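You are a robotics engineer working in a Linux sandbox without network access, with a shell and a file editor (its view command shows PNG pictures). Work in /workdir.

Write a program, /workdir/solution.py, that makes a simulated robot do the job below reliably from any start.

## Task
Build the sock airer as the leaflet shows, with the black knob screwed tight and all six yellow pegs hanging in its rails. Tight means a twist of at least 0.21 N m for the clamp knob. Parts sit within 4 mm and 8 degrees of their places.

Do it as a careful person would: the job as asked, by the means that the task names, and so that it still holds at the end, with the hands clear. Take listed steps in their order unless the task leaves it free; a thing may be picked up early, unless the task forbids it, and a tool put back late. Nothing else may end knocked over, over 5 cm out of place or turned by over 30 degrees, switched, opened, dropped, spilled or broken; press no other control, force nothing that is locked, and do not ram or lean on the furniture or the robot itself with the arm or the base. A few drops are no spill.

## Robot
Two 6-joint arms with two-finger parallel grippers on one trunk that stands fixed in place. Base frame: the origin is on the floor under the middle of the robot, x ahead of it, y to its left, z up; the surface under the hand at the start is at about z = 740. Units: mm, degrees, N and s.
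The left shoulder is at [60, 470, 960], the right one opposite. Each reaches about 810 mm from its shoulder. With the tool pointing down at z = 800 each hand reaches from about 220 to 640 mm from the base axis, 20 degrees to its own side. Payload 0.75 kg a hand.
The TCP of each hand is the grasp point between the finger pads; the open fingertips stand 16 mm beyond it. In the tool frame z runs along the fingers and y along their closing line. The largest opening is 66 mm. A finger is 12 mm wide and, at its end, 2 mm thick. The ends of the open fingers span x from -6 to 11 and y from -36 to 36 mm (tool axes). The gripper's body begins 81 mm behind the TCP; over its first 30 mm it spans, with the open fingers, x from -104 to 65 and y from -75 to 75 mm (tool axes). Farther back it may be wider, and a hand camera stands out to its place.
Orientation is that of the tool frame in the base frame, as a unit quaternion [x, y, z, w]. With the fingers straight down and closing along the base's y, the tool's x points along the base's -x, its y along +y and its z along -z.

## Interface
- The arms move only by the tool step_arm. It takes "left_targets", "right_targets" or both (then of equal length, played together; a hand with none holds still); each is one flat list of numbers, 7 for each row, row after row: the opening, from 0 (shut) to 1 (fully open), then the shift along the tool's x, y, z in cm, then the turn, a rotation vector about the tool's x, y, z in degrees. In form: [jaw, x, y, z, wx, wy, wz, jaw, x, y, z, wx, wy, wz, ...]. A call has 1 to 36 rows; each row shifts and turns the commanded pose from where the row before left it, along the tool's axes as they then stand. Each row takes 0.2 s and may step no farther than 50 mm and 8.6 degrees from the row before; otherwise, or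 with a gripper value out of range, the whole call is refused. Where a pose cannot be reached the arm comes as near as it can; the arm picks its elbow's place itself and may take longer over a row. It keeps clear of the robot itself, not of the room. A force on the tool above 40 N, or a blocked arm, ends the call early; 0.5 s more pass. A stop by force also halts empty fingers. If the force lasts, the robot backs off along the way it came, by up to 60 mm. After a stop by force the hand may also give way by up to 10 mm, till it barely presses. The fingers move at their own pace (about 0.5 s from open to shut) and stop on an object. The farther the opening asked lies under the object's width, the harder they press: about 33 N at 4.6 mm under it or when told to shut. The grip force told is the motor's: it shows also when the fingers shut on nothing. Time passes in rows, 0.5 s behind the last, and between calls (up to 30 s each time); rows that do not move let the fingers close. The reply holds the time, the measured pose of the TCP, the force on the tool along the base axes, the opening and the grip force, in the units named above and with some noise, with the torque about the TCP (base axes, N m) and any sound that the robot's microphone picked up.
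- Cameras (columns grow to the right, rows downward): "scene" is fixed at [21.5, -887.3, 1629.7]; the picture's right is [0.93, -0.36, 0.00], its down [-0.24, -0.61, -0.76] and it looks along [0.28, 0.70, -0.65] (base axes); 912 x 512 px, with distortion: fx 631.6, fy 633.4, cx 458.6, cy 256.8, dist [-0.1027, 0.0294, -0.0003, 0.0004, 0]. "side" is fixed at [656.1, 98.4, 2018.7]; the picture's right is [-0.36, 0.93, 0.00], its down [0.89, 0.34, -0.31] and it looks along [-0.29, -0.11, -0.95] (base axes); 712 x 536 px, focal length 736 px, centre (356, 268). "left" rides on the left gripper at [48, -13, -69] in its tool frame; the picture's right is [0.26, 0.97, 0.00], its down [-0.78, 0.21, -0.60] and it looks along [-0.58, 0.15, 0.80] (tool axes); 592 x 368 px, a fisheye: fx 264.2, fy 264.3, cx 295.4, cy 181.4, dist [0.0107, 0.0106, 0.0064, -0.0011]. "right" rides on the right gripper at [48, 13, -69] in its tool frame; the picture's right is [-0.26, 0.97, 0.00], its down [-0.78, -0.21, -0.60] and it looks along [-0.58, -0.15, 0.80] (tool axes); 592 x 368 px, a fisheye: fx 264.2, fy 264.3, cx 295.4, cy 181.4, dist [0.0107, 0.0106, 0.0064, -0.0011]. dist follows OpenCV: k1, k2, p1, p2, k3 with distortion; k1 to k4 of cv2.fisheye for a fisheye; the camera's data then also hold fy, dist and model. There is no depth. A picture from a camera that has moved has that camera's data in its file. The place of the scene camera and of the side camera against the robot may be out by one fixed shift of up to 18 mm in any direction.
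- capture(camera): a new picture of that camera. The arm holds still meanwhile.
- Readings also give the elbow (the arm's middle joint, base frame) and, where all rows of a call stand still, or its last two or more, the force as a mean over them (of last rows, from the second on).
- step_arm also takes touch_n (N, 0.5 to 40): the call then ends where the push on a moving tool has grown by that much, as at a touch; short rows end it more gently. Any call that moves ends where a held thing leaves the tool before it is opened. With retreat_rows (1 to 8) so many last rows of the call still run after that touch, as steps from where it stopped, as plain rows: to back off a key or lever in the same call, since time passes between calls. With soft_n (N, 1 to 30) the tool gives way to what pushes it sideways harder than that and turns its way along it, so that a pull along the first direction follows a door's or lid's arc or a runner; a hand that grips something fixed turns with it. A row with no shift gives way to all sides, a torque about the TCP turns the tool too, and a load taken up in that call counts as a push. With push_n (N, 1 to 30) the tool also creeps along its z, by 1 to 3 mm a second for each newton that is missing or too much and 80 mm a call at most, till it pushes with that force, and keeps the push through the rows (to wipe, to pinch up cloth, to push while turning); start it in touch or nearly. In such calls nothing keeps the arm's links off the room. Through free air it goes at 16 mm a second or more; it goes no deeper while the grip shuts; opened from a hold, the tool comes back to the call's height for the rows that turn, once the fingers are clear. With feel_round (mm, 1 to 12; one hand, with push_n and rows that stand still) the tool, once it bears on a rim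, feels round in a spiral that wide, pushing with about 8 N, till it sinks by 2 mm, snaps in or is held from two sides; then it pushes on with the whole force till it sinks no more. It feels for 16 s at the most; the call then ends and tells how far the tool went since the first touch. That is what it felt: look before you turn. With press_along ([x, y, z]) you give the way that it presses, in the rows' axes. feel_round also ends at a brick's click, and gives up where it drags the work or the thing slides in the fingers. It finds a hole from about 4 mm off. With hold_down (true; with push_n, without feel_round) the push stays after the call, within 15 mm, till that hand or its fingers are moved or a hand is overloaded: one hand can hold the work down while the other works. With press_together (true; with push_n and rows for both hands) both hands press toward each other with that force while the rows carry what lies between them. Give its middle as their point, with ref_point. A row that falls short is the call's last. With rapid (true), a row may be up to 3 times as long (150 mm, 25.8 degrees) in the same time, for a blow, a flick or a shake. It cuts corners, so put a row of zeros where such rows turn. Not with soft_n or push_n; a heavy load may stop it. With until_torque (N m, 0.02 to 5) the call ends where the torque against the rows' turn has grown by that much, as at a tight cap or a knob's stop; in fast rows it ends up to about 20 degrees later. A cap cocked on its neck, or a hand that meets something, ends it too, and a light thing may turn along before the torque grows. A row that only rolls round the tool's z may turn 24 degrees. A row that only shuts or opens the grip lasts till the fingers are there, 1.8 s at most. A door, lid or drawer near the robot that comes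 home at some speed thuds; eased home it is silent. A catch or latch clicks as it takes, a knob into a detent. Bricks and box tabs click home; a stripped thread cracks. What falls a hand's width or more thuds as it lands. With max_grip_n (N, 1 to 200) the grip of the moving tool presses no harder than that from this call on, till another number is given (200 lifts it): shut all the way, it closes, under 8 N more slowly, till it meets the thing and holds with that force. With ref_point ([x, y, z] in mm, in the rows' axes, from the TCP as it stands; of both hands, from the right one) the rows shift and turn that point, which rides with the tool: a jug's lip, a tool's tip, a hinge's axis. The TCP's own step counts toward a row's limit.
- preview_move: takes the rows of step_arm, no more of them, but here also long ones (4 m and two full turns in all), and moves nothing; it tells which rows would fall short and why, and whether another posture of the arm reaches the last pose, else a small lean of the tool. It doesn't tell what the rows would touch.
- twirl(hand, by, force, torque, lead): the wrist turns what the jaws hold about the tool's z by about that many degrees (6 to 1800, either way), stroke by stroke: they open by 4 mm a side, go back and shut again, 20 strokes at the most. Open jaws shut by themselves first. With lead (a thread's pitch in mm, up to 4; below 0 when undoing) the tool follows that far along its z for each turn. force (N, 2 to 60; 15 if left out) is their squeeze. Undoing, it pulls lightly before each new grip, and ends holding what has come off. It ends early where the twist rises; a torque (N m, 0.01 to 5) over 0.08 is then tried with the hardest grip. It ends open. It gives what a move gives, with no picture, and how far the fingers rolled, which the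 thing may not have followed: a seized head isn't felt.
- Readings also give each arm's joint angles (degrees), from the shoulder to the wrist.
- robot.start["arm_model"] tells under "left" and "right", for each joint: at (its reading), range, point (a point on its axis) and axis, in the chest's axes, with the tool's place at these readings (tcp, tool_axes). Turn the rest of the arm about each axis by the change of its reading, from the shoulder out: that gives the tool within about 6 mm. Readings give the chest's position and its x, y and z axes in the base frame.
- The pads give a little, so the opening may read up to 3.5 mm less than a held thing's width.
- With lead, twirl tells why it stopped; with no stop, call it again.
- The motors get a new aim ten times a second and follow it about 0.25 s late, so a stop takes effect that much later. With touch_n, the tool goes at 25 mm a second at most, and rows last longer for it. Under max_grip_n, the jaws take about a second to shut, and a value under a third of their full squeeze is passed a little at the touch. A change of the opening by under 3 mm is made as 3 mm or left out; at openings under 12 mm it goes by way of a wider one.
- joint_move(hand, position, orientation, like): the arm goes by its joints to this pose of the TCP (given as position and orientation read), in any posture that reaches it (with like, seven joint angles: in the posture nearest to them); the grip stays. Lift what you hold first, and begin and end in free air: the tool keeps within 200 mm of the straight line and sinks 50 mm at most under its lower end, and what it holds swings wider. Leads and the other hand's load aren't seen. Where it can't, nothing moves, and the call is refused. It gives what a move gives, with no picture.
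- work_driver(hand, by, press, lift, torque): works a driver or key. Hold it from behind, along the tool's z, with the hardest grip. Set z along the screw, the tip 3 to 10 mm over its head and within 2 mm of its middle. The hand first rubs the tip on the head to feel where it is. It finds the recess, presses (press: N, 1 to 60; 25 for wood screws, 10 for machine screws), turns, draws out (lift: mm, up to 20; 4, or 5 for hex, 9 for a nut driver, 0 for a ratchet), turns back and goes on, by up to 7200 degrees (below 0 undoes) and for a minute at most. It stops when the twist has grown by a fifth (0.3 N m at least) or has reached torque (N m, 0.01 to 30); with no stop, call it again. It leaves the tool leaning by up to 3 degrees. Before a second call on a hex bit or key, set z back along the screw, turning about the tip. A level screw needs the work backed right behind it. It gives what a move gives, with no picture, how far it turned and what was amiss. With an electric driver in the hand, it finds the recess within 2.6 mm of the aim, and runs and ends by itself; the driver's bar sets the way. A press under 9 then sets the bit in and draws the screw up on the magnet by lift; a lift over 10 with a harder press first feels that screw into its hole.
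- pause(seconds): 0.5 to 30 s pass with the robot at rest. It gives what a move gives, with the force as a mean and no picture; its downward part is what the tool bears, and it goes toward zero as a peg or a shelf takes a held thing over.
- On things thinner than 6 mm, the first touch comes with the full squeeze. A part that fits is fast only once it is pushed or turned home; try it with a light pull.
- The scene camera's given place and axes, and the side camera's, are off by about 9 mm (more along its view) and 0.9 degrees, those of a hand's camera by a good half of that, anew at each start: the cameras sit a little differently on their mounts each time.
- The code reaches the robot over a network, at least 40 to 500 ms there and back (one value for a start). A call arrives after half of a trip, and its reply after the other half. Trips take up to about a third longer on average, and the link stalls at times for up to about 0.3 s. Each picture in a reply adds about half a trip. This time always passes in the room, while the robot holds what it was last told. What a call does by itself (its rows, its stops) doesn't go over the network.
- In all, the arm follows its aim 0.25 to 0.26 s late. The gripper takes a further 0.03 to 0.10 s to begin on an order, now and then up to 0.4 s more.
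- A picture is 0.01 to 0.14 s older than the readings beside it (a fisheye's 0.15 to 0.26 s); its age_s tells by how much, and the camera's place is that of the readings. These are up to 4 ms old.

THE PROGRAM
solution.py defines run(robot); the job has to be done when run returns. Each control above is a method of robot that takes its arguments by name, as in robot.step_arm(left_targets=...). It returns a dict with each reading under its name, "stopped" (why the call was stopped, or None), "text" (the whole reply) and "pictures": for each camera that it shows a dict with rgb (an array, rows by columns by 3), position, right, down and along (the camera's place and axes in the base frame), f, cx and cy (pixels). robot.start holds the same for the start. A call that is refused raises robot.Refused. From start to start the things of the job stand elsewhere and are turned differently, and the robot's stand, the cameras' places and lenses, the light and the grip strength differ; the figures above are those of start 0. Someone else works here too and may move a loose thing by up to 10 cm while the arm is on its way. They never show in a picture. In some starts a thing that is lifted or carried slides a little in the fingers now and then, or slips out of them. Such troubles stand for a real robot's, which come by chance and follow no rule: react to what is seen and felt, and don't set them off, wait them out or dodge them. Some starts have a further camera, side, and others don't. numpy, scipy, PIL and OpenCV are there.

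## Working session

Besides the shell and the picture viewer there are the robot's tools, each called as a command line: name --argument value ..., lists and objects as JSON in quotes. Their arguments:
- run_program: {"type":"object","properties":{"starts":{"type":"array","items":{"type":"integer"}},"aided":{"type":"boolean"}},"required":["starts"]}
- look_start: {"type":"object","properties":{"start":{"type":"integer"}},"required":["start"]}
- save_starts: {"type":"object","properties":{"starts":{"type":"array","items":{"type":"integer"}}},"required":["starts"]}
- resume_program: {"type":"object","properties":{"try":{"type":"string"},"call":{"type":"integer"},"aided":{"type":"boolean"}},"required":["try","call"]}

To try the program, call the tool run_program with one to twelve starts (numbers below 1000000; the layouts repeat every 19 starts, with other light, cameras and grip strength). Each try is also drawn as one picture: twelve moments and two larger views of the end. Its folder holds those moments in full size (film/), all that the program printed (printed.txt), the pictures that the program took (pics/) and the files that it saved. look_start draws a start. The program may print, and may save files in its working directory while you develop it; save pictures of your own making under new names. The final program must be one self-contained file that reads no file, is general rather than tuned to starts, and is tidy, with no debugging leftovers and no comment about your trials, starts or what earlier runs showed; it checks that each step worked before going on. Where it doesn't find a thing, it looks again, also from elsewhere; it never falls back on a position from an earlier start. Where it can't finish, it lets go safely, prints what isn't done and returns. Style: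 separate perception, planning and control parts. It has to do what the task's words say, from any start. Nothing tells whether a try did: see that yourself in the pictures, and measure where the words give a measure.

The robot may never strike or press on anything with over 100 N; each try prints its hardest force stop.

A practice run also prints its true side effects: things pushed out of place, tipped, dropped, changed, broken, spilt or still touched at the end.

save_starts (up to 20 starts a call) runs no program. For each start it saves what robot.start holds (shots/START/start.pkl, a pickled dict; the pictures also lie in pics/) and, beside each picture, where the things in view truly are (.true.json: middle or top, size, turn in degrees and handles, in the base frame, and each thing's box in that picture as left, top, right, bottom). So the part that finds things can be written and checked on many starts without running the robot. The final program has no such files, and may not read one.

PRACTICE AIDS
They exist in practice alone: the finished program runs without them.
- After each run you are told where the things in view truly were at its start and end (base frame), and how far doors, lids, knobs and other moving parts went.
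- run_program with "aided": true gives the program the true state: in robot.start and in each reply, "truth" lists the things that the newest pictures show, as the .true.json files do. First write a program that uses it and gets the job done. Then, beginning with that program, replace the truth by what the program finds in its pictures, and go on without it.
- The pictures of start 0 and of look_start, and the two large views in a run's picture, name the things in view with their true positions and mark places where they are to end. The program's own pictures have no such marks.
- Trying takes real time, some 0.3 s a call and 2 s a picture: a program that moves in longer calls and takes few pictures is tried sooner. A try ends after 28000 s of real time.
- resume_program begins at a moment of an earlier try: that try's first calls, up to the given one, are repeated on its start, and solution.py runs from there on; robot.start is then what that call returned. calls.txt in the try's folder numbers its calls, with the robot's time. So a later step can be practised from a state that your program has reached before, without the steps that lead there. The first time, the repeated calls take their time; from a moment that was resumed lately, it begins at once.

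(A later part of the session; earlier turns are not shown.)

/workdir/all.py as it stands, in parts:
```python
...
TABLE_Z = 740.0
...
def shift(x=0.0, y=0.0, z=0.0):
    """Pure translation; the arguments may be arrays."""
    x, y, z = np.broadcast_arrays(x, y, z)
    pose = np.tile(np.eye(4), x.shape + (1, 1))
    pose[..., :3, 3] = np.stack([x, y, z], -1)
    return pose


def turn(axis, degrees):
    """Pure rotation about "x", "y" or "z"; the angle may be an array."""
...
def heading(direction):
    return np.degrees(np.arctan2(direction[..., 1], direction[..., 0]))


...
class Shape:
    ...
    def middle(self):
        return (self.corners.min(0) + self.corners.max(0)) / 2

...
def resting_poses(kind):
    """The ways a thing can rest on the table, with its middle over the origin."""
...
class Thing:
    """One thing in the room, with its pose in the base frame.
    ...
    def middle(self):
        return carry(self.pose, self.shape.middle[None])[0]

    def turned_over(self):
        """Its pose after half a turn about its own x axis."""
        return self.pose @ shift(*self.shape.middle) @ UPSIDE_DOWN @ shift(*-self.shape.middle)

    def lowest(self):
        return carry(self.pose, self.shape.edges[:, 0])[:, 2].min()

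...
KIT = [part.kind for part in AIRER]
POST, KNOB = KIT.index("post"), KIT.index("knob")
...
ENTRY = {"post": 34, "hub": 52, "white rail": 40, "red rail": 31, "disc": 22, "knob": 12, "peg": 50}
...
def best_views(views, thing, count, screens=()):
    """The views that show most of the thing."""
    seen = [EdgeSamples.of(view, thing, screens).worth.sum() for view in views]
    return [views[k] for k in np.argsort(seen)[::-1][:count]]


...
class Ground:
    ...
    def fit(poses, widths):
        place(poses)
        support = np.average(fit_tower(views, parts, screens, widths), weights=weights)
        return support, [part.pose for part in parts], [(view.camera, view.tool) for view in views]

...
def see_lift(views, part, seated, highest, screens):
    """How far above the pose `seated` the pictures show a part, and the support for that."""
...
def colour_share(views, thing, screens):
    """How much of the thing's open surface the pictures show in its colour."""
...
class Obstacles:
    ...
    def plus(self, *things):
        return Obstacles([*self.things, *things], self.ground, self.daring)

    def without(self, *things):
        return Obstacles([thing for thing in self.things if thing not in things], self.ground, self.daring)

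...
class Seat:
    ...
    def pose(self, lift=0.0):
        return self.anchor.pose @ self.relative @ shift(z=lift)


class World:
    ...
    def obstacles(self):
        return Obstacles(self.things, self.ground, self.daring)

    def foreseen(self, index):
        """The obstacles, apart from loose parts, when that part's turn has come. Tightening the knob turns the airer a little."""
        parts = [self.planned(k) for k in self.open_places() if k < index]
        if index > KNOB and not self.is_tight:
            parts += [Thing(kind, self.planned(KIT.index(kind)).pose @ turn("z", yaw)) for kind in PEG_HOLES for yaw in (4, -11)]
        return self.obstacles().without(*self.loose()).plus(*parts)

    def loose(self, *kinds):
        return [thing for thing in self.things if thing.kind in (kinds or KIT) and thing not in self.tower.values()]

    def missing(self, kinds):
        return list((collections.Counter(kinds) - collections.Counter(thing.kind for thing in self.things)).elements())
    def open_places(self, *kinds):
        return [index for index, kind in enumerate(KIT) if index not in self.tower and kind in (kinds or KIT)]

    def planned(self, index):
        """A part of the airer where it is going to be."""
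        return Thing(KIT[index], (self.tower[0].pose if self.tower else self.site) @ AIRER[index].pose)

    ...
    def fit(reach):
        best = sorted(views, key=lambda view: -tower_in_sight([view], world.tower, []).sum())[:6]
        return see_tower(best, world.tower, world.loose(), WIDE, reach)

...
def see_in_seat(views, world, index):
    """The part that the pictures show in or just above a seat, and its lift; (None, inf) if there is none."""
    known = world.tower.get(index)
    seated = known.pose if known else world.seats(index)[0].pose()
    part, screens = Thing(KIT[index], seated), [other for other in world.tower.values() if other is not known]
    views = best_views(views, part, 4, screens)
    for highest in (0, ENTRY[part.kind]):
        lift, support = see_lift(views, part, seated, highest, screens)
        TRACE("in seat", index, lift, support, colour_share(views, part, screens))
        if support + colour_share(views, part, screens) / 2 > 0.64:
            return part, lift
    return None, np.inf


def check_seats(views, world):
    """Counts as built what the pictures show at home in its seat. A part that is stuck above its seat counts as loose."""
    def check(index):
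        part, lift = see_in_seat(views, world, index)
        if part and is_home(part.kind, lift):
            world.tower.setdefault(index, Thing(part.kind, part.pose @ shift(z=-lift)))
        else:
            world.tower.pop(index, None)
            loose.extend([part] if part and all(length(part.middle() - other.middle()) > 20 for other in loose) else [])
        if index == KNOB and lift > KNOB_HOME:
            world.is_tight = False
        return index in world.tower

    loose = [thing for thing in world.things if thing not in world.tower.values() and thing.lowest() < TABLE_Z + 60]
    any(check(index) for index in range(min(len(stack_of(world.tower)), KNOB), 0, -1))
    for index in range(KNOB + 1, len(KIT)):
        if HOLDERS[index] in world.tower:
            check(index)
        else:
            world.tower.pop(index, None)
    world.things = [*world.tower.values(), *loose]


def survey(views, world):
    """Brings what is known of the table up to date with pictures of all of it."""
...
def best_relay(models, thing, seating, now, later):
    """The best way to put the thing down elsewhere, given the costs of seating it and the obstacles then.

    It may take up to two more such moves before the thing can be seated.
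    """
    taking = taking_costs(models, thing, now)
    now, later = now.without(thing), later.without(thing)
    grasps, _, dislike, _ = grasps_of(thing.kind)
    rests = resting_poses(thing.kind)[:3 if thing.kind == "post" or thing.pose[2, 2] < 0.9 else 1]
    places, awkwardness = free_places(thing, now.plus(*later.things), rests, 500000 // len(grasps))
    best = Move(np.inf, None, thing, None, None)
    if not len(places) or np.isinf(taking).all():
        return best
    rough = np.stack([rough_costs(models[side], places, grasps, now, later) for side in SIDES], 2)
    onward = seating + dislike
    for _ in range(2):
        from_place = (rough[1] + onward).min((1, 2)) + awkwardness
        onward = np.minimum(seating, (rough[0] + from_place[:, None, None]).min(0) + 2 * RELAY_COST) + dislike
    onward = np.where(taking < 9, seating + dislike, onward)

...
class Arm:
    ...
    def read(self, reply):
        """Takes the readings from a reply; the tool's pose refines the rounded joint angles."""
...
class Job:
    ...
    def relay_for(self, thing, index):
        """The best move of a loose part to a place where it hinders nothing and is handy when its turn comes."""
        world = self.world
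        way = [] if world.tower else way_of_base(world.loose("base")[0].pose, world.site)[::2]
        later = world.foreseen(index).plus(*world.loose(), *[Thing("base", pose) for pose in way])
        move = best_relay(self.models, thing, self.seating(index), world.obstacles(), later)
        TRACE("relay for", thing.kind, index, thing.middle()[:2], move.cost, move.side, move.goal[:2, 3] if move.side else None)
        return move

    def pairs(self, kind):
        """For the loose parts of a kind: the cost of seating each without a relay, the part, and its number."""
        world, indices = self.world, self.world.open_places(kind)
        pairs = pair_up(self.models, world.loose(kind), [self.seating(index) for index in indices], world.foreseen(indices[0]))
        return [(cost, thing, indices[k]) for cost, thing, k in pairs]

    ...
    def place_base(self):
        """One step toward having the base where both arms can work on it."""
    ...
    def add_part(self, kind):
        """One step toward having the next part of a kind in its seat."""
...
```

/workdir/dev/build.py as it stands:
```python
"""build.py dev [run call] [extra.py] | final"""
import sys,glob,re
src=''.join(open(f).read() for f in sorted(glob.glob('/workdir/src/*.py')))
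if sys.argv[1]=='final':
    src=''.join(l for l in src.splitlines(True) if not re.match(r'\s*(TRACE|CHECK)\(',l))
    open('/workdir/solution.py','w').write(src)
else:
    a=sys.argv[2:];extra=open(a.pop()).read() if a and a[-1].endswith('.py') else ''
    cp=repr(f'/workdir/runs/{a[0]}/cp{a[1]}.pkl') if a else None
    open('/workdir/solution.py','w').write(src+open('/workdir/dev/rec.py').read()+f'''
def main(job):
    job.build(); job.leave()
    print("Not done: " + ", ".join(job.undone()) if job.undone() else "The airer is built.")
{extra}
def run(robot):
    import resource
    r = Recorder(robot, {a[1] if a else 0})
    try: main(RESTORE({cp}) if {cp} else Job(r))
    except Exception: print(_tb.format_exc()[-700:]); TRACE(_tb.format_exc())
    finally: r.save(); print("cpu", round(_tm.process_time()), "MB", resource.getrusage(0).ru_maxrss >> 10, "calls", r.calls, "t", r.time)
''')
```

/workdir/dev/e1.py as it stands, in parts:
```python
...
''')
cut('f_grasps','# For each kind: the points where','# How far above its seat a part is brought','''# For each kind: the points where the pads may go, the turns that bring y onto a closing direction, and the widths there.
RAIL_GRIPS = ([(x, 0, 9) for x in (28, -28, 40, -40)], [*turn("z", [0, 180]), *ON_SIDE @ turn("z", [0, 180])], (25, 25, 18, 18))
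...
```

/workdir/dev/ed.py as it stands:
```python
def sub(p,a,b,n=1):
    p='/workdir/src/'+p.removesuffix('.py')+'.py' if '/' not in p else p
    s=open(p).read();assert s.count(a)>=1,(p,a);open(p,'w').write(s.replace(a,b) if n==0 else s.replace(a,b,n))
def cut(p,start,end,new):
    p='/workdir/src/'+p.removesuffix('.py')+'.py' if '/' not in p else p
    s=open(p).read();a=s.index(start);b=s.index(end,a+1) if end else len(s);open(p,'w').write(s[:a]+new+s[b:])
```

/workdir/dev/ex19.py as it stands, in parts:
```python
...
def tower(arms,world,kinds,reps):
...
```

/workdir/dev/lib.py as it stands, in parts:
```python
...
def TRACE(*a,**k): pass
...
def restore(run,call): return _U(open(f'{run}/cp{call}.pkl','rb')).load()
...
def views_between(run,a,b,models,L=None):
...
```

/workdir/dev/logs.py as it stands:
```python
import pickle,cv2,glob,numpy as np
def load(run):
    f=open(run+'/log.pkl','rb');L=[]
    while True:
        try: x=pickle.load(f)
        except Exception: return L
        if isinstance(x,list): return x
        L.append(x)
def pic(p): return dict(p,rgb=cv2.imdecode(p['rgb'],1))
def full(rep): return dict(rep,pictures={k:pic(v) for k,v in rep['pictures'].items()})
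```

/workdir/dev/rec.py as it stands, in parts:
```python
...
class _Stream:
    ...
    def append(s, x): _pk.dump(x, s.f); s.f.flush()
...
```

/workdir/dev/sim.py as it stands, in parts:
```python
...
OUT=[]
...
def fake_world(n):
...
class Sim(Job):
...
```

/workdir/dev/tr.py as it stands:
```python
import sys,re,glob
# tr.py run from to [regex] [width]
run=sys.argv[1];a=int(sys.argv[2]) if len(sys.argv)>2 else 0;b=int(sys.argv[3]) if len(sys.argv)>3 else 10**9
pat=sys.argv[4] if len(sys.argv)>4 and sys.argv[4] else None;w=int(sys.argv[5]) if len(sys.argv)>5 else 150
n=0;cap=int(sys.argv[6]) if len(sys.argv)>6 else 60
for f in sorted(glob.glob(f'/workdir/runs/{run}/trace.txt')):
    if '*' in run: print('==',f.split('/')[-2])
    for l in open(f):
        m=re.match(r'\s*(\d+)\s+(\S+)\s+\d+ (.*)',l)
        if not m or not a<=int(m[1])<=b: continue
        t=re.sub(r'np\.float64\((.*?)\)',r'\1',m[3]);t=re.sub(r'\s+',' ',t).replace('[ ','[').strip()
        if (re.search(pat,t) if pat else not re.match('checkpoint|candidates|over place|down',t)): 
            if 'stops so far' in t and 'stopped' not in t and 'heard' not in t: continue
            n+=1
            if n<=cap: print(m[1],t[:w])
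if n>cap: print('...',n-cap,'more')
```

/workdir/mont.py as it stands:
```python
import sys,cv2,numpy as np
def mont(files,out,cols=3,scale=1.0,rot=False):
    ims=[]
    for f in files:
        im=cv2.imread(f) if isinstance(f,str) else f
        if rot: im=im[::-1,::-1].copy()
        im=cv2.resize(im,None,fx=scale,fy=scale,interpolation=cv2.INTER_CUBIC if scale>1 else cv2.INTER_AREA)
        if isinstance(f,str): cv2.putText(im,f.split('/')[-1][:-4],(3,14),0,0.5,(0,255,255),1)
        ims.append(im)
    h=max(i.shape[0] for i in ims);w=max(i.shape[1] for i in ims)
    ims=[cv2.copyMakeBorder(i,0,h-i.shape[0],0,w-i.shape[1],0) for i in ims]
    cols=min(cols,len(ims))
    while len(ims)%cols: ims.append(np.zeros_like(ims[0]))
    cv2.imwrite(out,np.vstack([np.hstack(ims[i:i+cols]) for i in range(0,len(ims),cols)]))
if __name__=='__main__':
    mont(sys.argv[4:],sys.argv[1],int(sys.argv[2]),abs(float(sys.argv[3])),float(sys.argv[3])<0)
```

```bash
cd /workdir/dev; export OMP_NUM_THREADS=1; python - <<'E'
exec(open('ed.py').read())
cut('e_world','    def foreseen(self, index):','    def loose(self','''    def foreseen(self, index):
        """The obstacles, apart from loose parts, when that part's turn has come."""
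        return self.obstacles().without(*self.loose()).plus(*[self.planned(k) for k in self.open_places() if k < index])

    def overhead(self, index):
        """The same for fetching that part, with room for the rails to swing as the knob is tightened."""
        yaws = (4, -11) if index > KNOB and not self.is_tight else ()
        return self.foreseen(index).plus(*[Thing(kind, self.planned(KIT.index(kind)).pose @ turn("z", yaw))
                                           for kind in PEG_HOLES for yaw in yaws])

''')
sub('j_job','later = world.foreseen(index)','later = world.overhead(index)')
sub('j_job','world.foreseen(indices[0])','world.overhead(indices[0])')
E
time timeout 570 python sim.py
```

```text
0 [0. 0.] site [324. -36.] 150 30s  ~peg ~knob ~disc slider23/101 ~peg POSTr8/75 HUBr15/79 WHITl15/68 RED l23/60 DISCr15/74 KNOBr15/78 PEGr0/83 PEGl8/72 PEGr15/55 PEGr8/63 PEGr30/66 PEGr23/56
1 [0. 0.] site [324. -36.] 150 31s  ~knob ~disc slidel23/77 ~peg ~peg POSTr8/75 HUBr15/79 WHITl15/65 RED l23/60 DISCl23/67 KNOBr8/68 PEGr0/83 PEGl15/79 PEGr30/66 PEGr15/55 PEGr23/56 PEGr8/63
2 [ 0. 50.] site [324.  36.] 60 39s  ~knob ~disc slidel8/84 ~peg ~peg POSTr15/62 ~peg HUBr23/68 WHITl8/70 RED l0/75 DISCl15/78 KNOBl15/78 PEGl0/79 PEGr0/72 PEGr15/74 PEGl23/78 PEGl30/65 PEGr30/49
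3 [0. 0.] site [324. -36.] 150 29s  ~peg ~peg slider15/93 ~peg POSTr8/75 HUBr30/96 WHITl15/65 RED l23/60 DISCl23/67 KNOBr15/78 PEGr0/83 PEGl8/72 PEGr30/66 PEGr15/55 PEGr23/56 PEGr8/63
4 [  0. -50.] site [324. -60.] 165 46s  ~peg ~knob slider15/88 POSTr0/74 HUBr8/76 WHITl23/56 RED l23/63 DISCl38/80 KNOBr8/75 PEGr0/71 PEGr8/70 PEGr23/67 PEGr0/88 PEGr30/73 PEGr30/66
5 [ 0. 50.] site [324.  36.] 60 41s  ~peg ~peg ~knob ~disc slidel15/85 ~peg POSTr15/62 ~hub HUBr23/68 WHITl0/67 RED l15/69 DISCl15/78 KNOBl15/78 PEGl0/79 PEGr8/81 PEGl0/71 PEGl15/72 PEGr23/84 ~peg ~peg ~peg PEGl30/65
6 [50.  0.] site [372. -36.] 75 31s  ~knob ~disc slider23/91 ~peg POSTr15/74 ~peg HUBr8/58 ~whit WHITl30/64 RED l23/63 DISCr15/68 KNOBr15/69 PEGr0/80 PEGr8/74 PEGl23/67 PEGr30/64 PEGr8/63 PEGr30/50
7 [ 0. 50.] site [336.  36.] 60 37s  ~peg ~disc slidel15/89 ~peg ~peg ~peg ~peg POSTr15/60 ~peg HUBr23/66 WHITl8/68 RED l23/76 DISCl15/76 KNOBl15/76 PEGl0/78 PEGr8/79 PEGr15/73 PEGl23/75 PEGl23/73 PEGl30/63
8 [50. 50.] site [372.  36.] 60 32s  ~knob ~disc slidel23/77 ~peg ~peg ~peg ~peg POSTr15/51 HUBr15/43 WHITl8/58 RED l0/66 DISCl15/69 KNOBl15/69 PEGl0/74 PEGr8/73 PEGr15/66 PEGl8/60 PEGl15/60 PEGl30/54
9 [-50.  50.] site [276.  12.] 165 30s  ~disc slidel8/83 ~peg POSTr15/78 HUBr15/72 WHITl0/71 RED l0/74 DISCl8/70 KNOBr15/72 PEGr0/76 PEGl0/78 PEGr8/59 PEGr8/59 PEGr30/52 PEGr30/49
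10 [ 50. -50.] site [384. -84.] 165 32s  ~knob ~disc slider23/87 ~peg ~peg ~peg POSTr8/75 ~peg HUBr8/70 ~whit WHITr15/74 ~red  RED r15/90 DISCr15/79 KNOBr15/79 PEGr0/81 PEGr0/70 PEGr8/68 PEGr23/62 PEGr30/67 PEGr30/59
11 [  0. 100.] site [324.  60.] 60 33s  ~peg ~disc slidel0/84 ~peg ~peg ~peg POSTr15/52 HUBr30/71 WHITl0/73 RED l0/80 DISCl8/76 KNOBr23/60 PEGl0/85 PEGl0/77 PEGr8/74 PEGr15/67 PEGl30/73 PEGl8/75
12 [ 0. 50.] site [336.  36.] 60 35s  ~peg ~knob slidel23/85 ~peg ~peg POSTr15/60 HUBr23/66 WHITl8/68 RED l0/69 DISCl15/76 KNOBl15/76 PEGl0/78 PEGr15/73 PEGl15/73 PEGr8/60 PEGl30/63 PEGr30/45
13 [0. 0.] site [324.  48.] 60 45s  ~disc slider23/78 ~peg ~peg ~peg POSTr15/58 HUBr23/64 WHITl0/71 RED l0/78 DISCl8/72 KNOBr23/60 PEGl0/82 PEGr8/77 PEGr15/71 PEGl8/77 PEGl30/69 PEGr30/42
14 [  0. 150.] site [420. 168.] 60 42s  slidel0/89 ~peg ~disc ~peg ~peg ~peg ~post POSTl0/80 HUBl38/81 WHITl23/78 ~peg ~peg RED l0/86 DISCl8/80 KNOBl30/99 PEGl0/72 PEGl0/71 PEGl0/92 PEGl15/70 PEGl23/69 PEGr30/55
15 [ 50. -50.] site [384. -84.] 165 26s  ~peg ~knob slider23/87 ~peg POSTr15/84 HUBr8/70 ~whit WHITr23/77 ~red  RED r15/90 DISCl38/63 KNOBr15/78 PEGr0/81 PEGr0/70 PEGr8/68 PEGr23/62 PEGr30/67 PEGr30/59
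16 [0. 0.] site [336. -36.] 75 28s  ~peg ~disc slidel23/72 ~peg POSTr8/72 HUBr15/76 WHITl15/60 RED l30/72 DISCr15/75 KNOBl30/74 PEGr0/87 PEGr0/73 PEGl15/70 PEGr30/71 PEGr8/69 PEGr30/59
17 [0. 0.] site [336. -36.] 75 23s  ~peg ~knob slidel23/72 ~peg POSTr8/72 HUBr8/66 WHITl23/66 RED l38/79 DISCl23/66 KNOBr15/76 PEGr0/87 PEGr0/73 PEGl15/70 PEGr8/61 PEGr30/71 PEGr30/59
18 [  0. -50.] site [336. -48.] 165 23s  ~knob ~disc slider23/85 ~peg POSTr8/76 HUBr8/70 WHITl23/60 RED l30/71 DISCr15/78 KNOBr15/79 PEGr0/82 PEGr0/65 PEGr0/63 PEGl23/68 PEGr23/61 PEGr30/60
real	5m28.420s
user	10m0.686s
sys	0m7.345s
```

```bash
cd /workdir/dev; export OMP_NUM_THREADS=1; cat > t51.py <<'E'
import sys,sim
from sim import *
def case(a):
    n,kind,how=a;OUT.clear();w,d=fake_world(n);j=Sim(w);t0=time.time();err='';done=False
    try:
        for _ in range(46):
            if not w.open_places(): break
            if KNOB in w.tower: w.is_tight=True
            if not done and w.tower and KIT[w.open_places()[0]]==kind:
                done=True;t=w.loose(kind)[0];j.log=[]
                if how=='over': t.pose=t.turned_over()
                else: t.pose=shift(*t.middle()[:2])@turn('z',heading(t.pose[:3,0]))@resting_poses(kind)[how]
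            if done and KIT[w.open_places()[0]]!=kind: break
            try: j.place_base() if not w.tower else j.add_part(KIT[w.open_places()[0]])
            except Rethink: j.log.append('DARE')
        else: err='LOOP'
    except Trouble as e: err=str(e)
    return f'{a} {time.time()-t0:.0f}s {err} '+' '.join(j.log)
if __name__=='__main__':
    cases=eval(sys.argv[1])
    with Pool(2) as p:
        for r in p.imap(case,cases): print(r,flush=True)
E
time timeout 570 python t51.py "[(n,k,h) for n in (10,2,0) for k,h in (('white rail','over'),('red rail','over'),('white rail',3),('knob','over'),('knob',1),('hub',1),('disc',1))]"
```

```text
(10, 'white rail', 'over') 28s  ~whit WHITr38/83
(10, 'red rail', 'over') 30s  ~red  RED r38/109
(10, 'white rail', 3) 28s  ~whit WHITr30/81
(10, 'knob', 'over') 144s LOOP ~peg ~peg ~peg ~peg ~peg ~peg ~peg ~peg ~peg ~peg ~peg ~peg ~peg ~peg ~peg ~peg ~peg ~peg ~peg ~peg ~peg ~peg ~peg ~peg ~peg ~peg ~peg ~peg ~peg ~peg ~peg
(10, 'knob', 1) 32s  KNOBr53/95
(10, 'hub', 1) 29s  ~peg ~hub HUBr38/82
(10, 'disc', 1) 33s  ~disc DISCr53/83
(2, 'white rail', 'over') 40s  ~whit WHITl30/71
(2, 'red rail', 'over') 42s  ~red  RED l23/95
(2, 'white rail', 3) 37s  ~whit WHITl23/75
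(2, 'knob', 'over') 44s  ~knob KNOBl38/101
(2, 'knob', 1) 41s  KNOBl38/101
(2, 'hub', 1) 34s  ~hub HUBl45/84
(2, 'disc', 1) 43s  ~disc DISCl30/94
(0, 'white rail', 'over') 28s  ~whit WHITl30/73
(0, 'red rail', 'over') 29s  ~red  RED l30/72
(0, 'white rail', 3) 25s  ~whit WHITl38/62
(0, 'knob', 'over') 155s LOOP ~peg ~peg ~peg ~peg ~peg ~peg ~peg ~peg ~peg ~peg ~peg ~peg ~peg ~peg ~peg ~peg ~peg ~peg ~peg ~peg ~peg ~peg ~peg ~peg ~peg ~peg ~peg ~peg ~peg ~peg ~peg ~peg ~peg ~peg ~peg
(0, 'knob', 1) 33s  ~knob KNOBr60/79
(0, 'hub', 1) 24s  HUBr60/78
(0, 'disc', 1) 36s  ~disc DISCl45/93
real	8m16.354s
user	14m54.326s
sys	0m3.586s
```

```bash
cd /workdir; python dev/tr.py 033_start29 100 700 "TROUBLE|RESULT|stock|SEATED|RETHINK|relay for|in seat|says" 170 70; ls runs/033_start29/cp*.pkl | tr '\n' ' ' | sed 's/runs\/033_start29\///g'
```

```text
112 relay for peg 7 [624.03 -208.48] inf None None
112 relay for peg 11 [348.7 -544.19] 23.36 right [330. -552.]
126 says step_arm ['stopped in row 4 (right hand): the force on the tool passed its limit at 41 N (the readings are from after the stop); the commanded pose is now the measur
130 TROUBLE the peg is not where it was ['step', 'add_part', 'lay_out', 'relay', 'put_down', 'look_at']
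166 in seat 1 -0.75 0.16 0.66
166 in seat 1 -0.75 0.16 0.66
166 stock [] [] [('base', [374.0, -90.0, 766.0], 162, 1.0), ('hub', [548.0, -382.0, 746.0], 57, 1.0), ('red rail', [485.0, 90.0, 749.0], -3, 1.0), ('white rail', [546.0, 191.
166 relay for peg 7 [624.03 -208.29] 19.17 right [486. -354.]
182 relay for peg 7 [328.98 -534.92] 17.14 right [348. -540.]
190 RETHINK the peg lies the other way round
190 relay for peg 7 [331.76 -535.6 ] 17.63 right [510. -180.]
232 RESULT post 1 0 True right [50. 25. 83. 4. 63. -25.]
237 SEATED post -1.28 0.55 [v030]
252 RESULT hub 2 0 True right [50. 24. 76. 3. 74. -24.]
257 SEATED hub -0.26 0.85 [v037]
257 relay for white rail 3 [545.7 190.84] 14.13 left [348. 132.]
268 says step_arm ['stopped in row 11 (left hand): the held thing left the tool; the commanded pose is now the measured one']
269 TROUBLE the white rail has slipped out of the fingers ['step', 'add_part', 'relay', 'put_down', 'travel_to', 'follow', 'play']
305 in seat 3 0.52 0.15 0.56
305 in seat 3 31.88 0.16 0.62
305 in seat 2 0.21 0.78 0.99
305 stock [0, 1, 2] [] [('red rail', [485.0, 89.0, 749.0], -3, 1.0), ('peg', [628.0, -345.0, 772.0], 49, 1.0), ('peg', [364.0, -392.0, 772.0], -169, 1.0), ('peg', [414.0, -36
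305 relay for white rail 3 [454.85 185.5 ] 12.97 left [342. 120.]
324 RESULT white rail 3 0 True left [-73. 38. 60. 35. 66. -66.]
329 SEATED white rail 0.70 0.42 [v046]
329 relay for peg 7 [511.2 -177.78] 14.34 right [546. -426.]
346 relay for red rail 4 [484.62 89.46] 12.62 left [354. 96.]
380 RESULT red rail 4 0 True right [46. 12. 97. 10. 57. -32.]
385 SEATED red rail 12.09 0.46 [v059]
385 TROUBLE the red rail is stuck above its seat ['step', 'add_part', 'seat', 'insert']
421 in seat 4 7.60 0.53 0.84
421 in seat 3 0.06 0.70 0.92
421 in seat 7 4.49 0.21 0.01
421 in seat 7 48.53 0.25 0.01
421 in seat 8 0.41 0.17 0.00
421 in seat 8 32.89 0.22 0.24
421 in seat 9 3.71 0.22 0.07
421 in seat 9 50.08 0.29 0.02
421 in seat 10 1.88 0.22 0.01
421 in seat 10 16.05 0.25 0.06
421 stock [0, 1, 2, 3] [] [('peg', [628.0, -346.0, 772.0], 49, 1.0), ('peg', [364.0, -392.0, 772.0], -169, 1.0), ('peg', [414.0, -370.0, 772.0], 27, 1.0), ('knob', [629.0, -4
438 RESULT red rail 4 0 True right [50. 21. 81. -0. 78. -25.]
443 SEATED red rail 9.04 0.42 [v067]
443 TROUBLE the red rail is stuck above its seat ['step', 'add_part', 'seat', 'insert']
479 in seat 4 7.01 0.48 0.85
479 in seat 3 0.05 0.69 0.93
479 in seat 7 1.28 0.19 0.00
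479 in seat 7 47.56 0.23 0.01
479 in seat 8 4.57 0.19 0.02
479 in seat 8 8.27 0.25 0.06
479 in seat 9 3.79 0.24 0.05
479 in seat 9 50.35 0.26 0.03
479 in seat 10 1.98 0.23 0.02
479 in seat 10 1.98 0.23 0.02
479 stock [0, 1, 2, 3] ['red rail'] [('peg', [628.0, -346.0, 772.0], 49, 1.0), ('peg', [364.0, -392.0, 772.0], -169, 1.0), ('peg', [414.0, -370.0, 772.0], 27, 1.0), ('knob', 
497 in seat 4 -0.32 0.25 0.89
497 in seat 7 3.96 0.20 0.00
497 in seat 7 3.96 0.20 0.00
497 in seat 8 4.55 0.18 0.13
497 in seat 8 8.57 0.19 0.16
497 in seat 9 4.52 0.22 0.05
497 in seat 9 7.00 0.27 0.06
497 in seat 10 4.39 0.19 0.03
497 in seat 10 16.29 0.21 0.06
497 in seat 11 -0.96 0.19 0.01
497 in seat 11 12.70 0.21 0.11
497 in seat 12 1.69 0.23 0.35
497 in seat 12 16.55 0.28 0.21
497 stock [0, 1, 2, 3, 4] [] [('peg', [629.0, -346.0, 772.0], 49, 1.0), ('peg', [365.0, -392.0, 772.0], -171, 1.0), ('peg', [414.0, -370.0, 772.0], -154, 1.0), ('knob', [630.
517 TROUBLE the airer is not where it was ['step', 'add_part', 'seat', 'insert', 'start_on_stud', 'watch_tower']
... 51 more
cp1015.pkl cp1045.pkl cp1091.pkl cp112.pkl cp130.pkl cp166.pkl cp182.pkl cp2.pkl cp206.pkl cp237.pkl cp257.pkl cp269.pkl cp305.pkl cp329.pkl cp346.pkl cp364.pkl cp37.pkl cp385.pkl cp421.pkl cp443.pkl cp497.pkl cp517.pkl cp52.pkl cp564.pkl cp634.pkl cp67.pkl cp699.pkl cp703.pkl cp741.pkl cp759.pkl cp80.pkl cp823.pkl cp842.pkl cp888.pkl cp95.pkl cp951.pkl 
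```

```bash
cd /workdir/dev; export OMP_NUM_THREADS=1; python - <<'E'
exec(open('ed.py').read())
cut('e_world','    part, screens = Thing(KIT[index], seated)','def check_seats','''    screens, fits = [other for other in world.tower.values() if other is not known], []
    views = best_views(views, Thing(KIT[index], seated), 4, screens)
    for highest, doubt in ((0, 0), (ENTRY[KIT[index]], 0.08)):
        part = Thing(KIT[index], seated)
        lift, support = see_lift(views, part, seated, highest, screens)
        fits.append((support + colour_share(views, part, screens) / 2 - doubt, part, lift))
        TRACE("in seat", index, lift, support, colour_share(views, part, screens))
    merit, part, lift = max(fits, key=lambda fit: fit[0])
    return (part, lift) if merit > 0.62 else (None, np.inf)


''')
sub('f_grasps','''    rests = resting_poses(thing.kind)[:3 if thing.kind == "post" or thing.pose[2, 2] < 0.9 else 1]
''','''    rests = resting_poses(thing.kind)[:3 if thing.kind == "post" or thing.pose[2, 2] < 0.9 else 1]
    if thing.pose[2, 2] < -0.9 and thing.lowest() < TABLE_Z + 3:
        rests.append(shift(*-thing.middle()[:2]) @ thing.pose)
''')
E
cat > t52.py <<'E'
import lib
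from lib import *
from multiprocessing import Pool
def one(a):
    r,a,b=a;run=f'/workdir/runs/{r}';job=restore(run,a);w=job.world;w.daring=0;views=views_between(run,a,b,job.models)[-16:];out=[]
    lib.TRACE=lambda *x,**k:out.append(' '.join(f'{k[:5]}{v*100:.0f}' for k,v in x[1]) if x[0]=='still there' else f'{x[1]}:{x[2]:.0f}/{x[3]*100:.0f}/{x[4]*100:.0f}' if x[0]=='in seat' and x[4]>.3 else f'{x[1:3]} {[t for t in x[3] if t[3]<.9 or "rail" in t[0]]}' if x[0]=='stock' else '')
    t0=time.time();survey(views,w);return f'{r}/{a} {time.time()-t0:.0f}s '+' '.join(o for o in out if o)
if __name__=='__main__':
  with Pool(2) as p:
    for r in p.imap(one,eval(sys.argv[1])): print(r,flush=True)
E
time timeout 570 python t52.py "[('033_start29',269,305),('033_start29',130,166),('033_start29',385,421),('033_start29',443,479),('032_start1',610,646),('032_start9',571,608),('032_start14',304,341),('032_start5',231,268)]"; timeout 300 python t51.py "[(10,'knob','over'),(0,'knob','over')]"
```

```text
033_start29/269 19s 3:1/15/56 3:32/16/62 2:0/78/99 2:0/78/99 red r83 peg b78 post 88 peg78 peg73 peg71 cover66 knob79 disc75 peg73 peg74 peg76 ([0, 1, 2], []) [('red rail', [485.0, 89.0, 749.0], -3, 1.0), ('white rail', [455.0, 185.0, 749.0], 27, -1.0)]
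033_start29/130 18s 1:-1/16/66 1:-1/16/66 base64 hub85 red r83 white76 peg b79 post 86 post72 peg76 peg76 peg72 peg72 cover64 knob78 disc72 peg76 peg25 ([], []) [('red rail', [485.0, 90.0, 749.0], -3, 1.0), ('white rail', [546.0, 191.0, 749.0], 165, 1.0), ('peg', [329.0, -535.0, 748.0], 101, 0.1)]
033_start29/385 15s 4:8/53/84 4:9/68/84 3:0/70/92 3:0/70/92 peg b77 post 88 peg78 peg73 peg75 cover63 knob78 disc76 peg75 peg76 peg76 red r75 ([0, 1, 2, 3], []) [('red rail', [376.0, -90.0, 936.0], -106, 1.0)]
033_start29/443 15s 4:7/48/85 4:8/62/86 3:0/69/93 3:0/69/93 peg b76 post 87 peg78 peg73 peg68 cover63 knob74 disc74 peg72 peg74 peg76 red r75 ([0, 1, 2, 3], []) [('red rail', [376.0, -91.0, 935.0], -106, 1.0)]
032_start1/610 14s 6:0/66/76 6:0/66/76 7:0/61/99 7:0/61/99 8:-0/57/99 8:-0/57/99 9:1/57/66 9:1/57/66 10:1/55/73 10:1/55/73 11:0/54/99 11:0/54/99 12:3/56/82 12:3/56/82 peg b70 post 81 cover62 ([0, 1, 2, 3, 4, 5, 6, 7, 8, 9, 10, 11, 12], []) []
032_start9/571 9s 6:0/66/76 6:0/66/76 7:3/49/99 7:3/49/99 8:1/51/93 8:1/51/93 9:1/50/78 9:1/50/78 10:3/62/73 10:3/62/73 11:2/49/99 11:2/49/99 12:1/61/70 12:1/61/70 peg b73 post 81 cover62 ([0, 1, 2, 3, 4, 5, 6, 7, 8, 9, 10, 11, 12], []) []
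032_start14/304 16s 6:7/58/95 6:7/63/96 12:4/20/44 peg b72 post 81 peg75 peg58 peg69 peg68 cover57 peg74 peg64 ([0, 1, 2, 3, 4, 5, 6], []) []
032_start5/231 16s 4:0/68/88 4:0/68/88 peg b71 post 82 peg72 peg73 peg57 cover54 peg75 peg73 knob77 disc74 peg76 ([0, 1, 2, 3, 4], []) []
(10, 'knob', 'over') 42s  ~knob ~knob ~knob KNOBl45/72
(0, 'knob', 'over') 217s LOOP ~knob ~knob ~knob ~knob ~knob ~knob ~knob ~knob ~peg ~peg ~peg ~peg ~peg ~peg ~peg ~peg ~peg ~peg ~peg ~peg ~peg ~peg ~peg ~peg ~peg ~peg ~peg ~peg ~peg ~peg ~peg ~peg ~peg ~peg ~peg
real	1m4.632s
user	1m59.101s
sys	0m1.336s
```

```bash
cd /workdir
python dev/build.py dev; df -h /workdir | tail -1
```

```text
/dev/vda        252G  6.7G   75G   9% /
```

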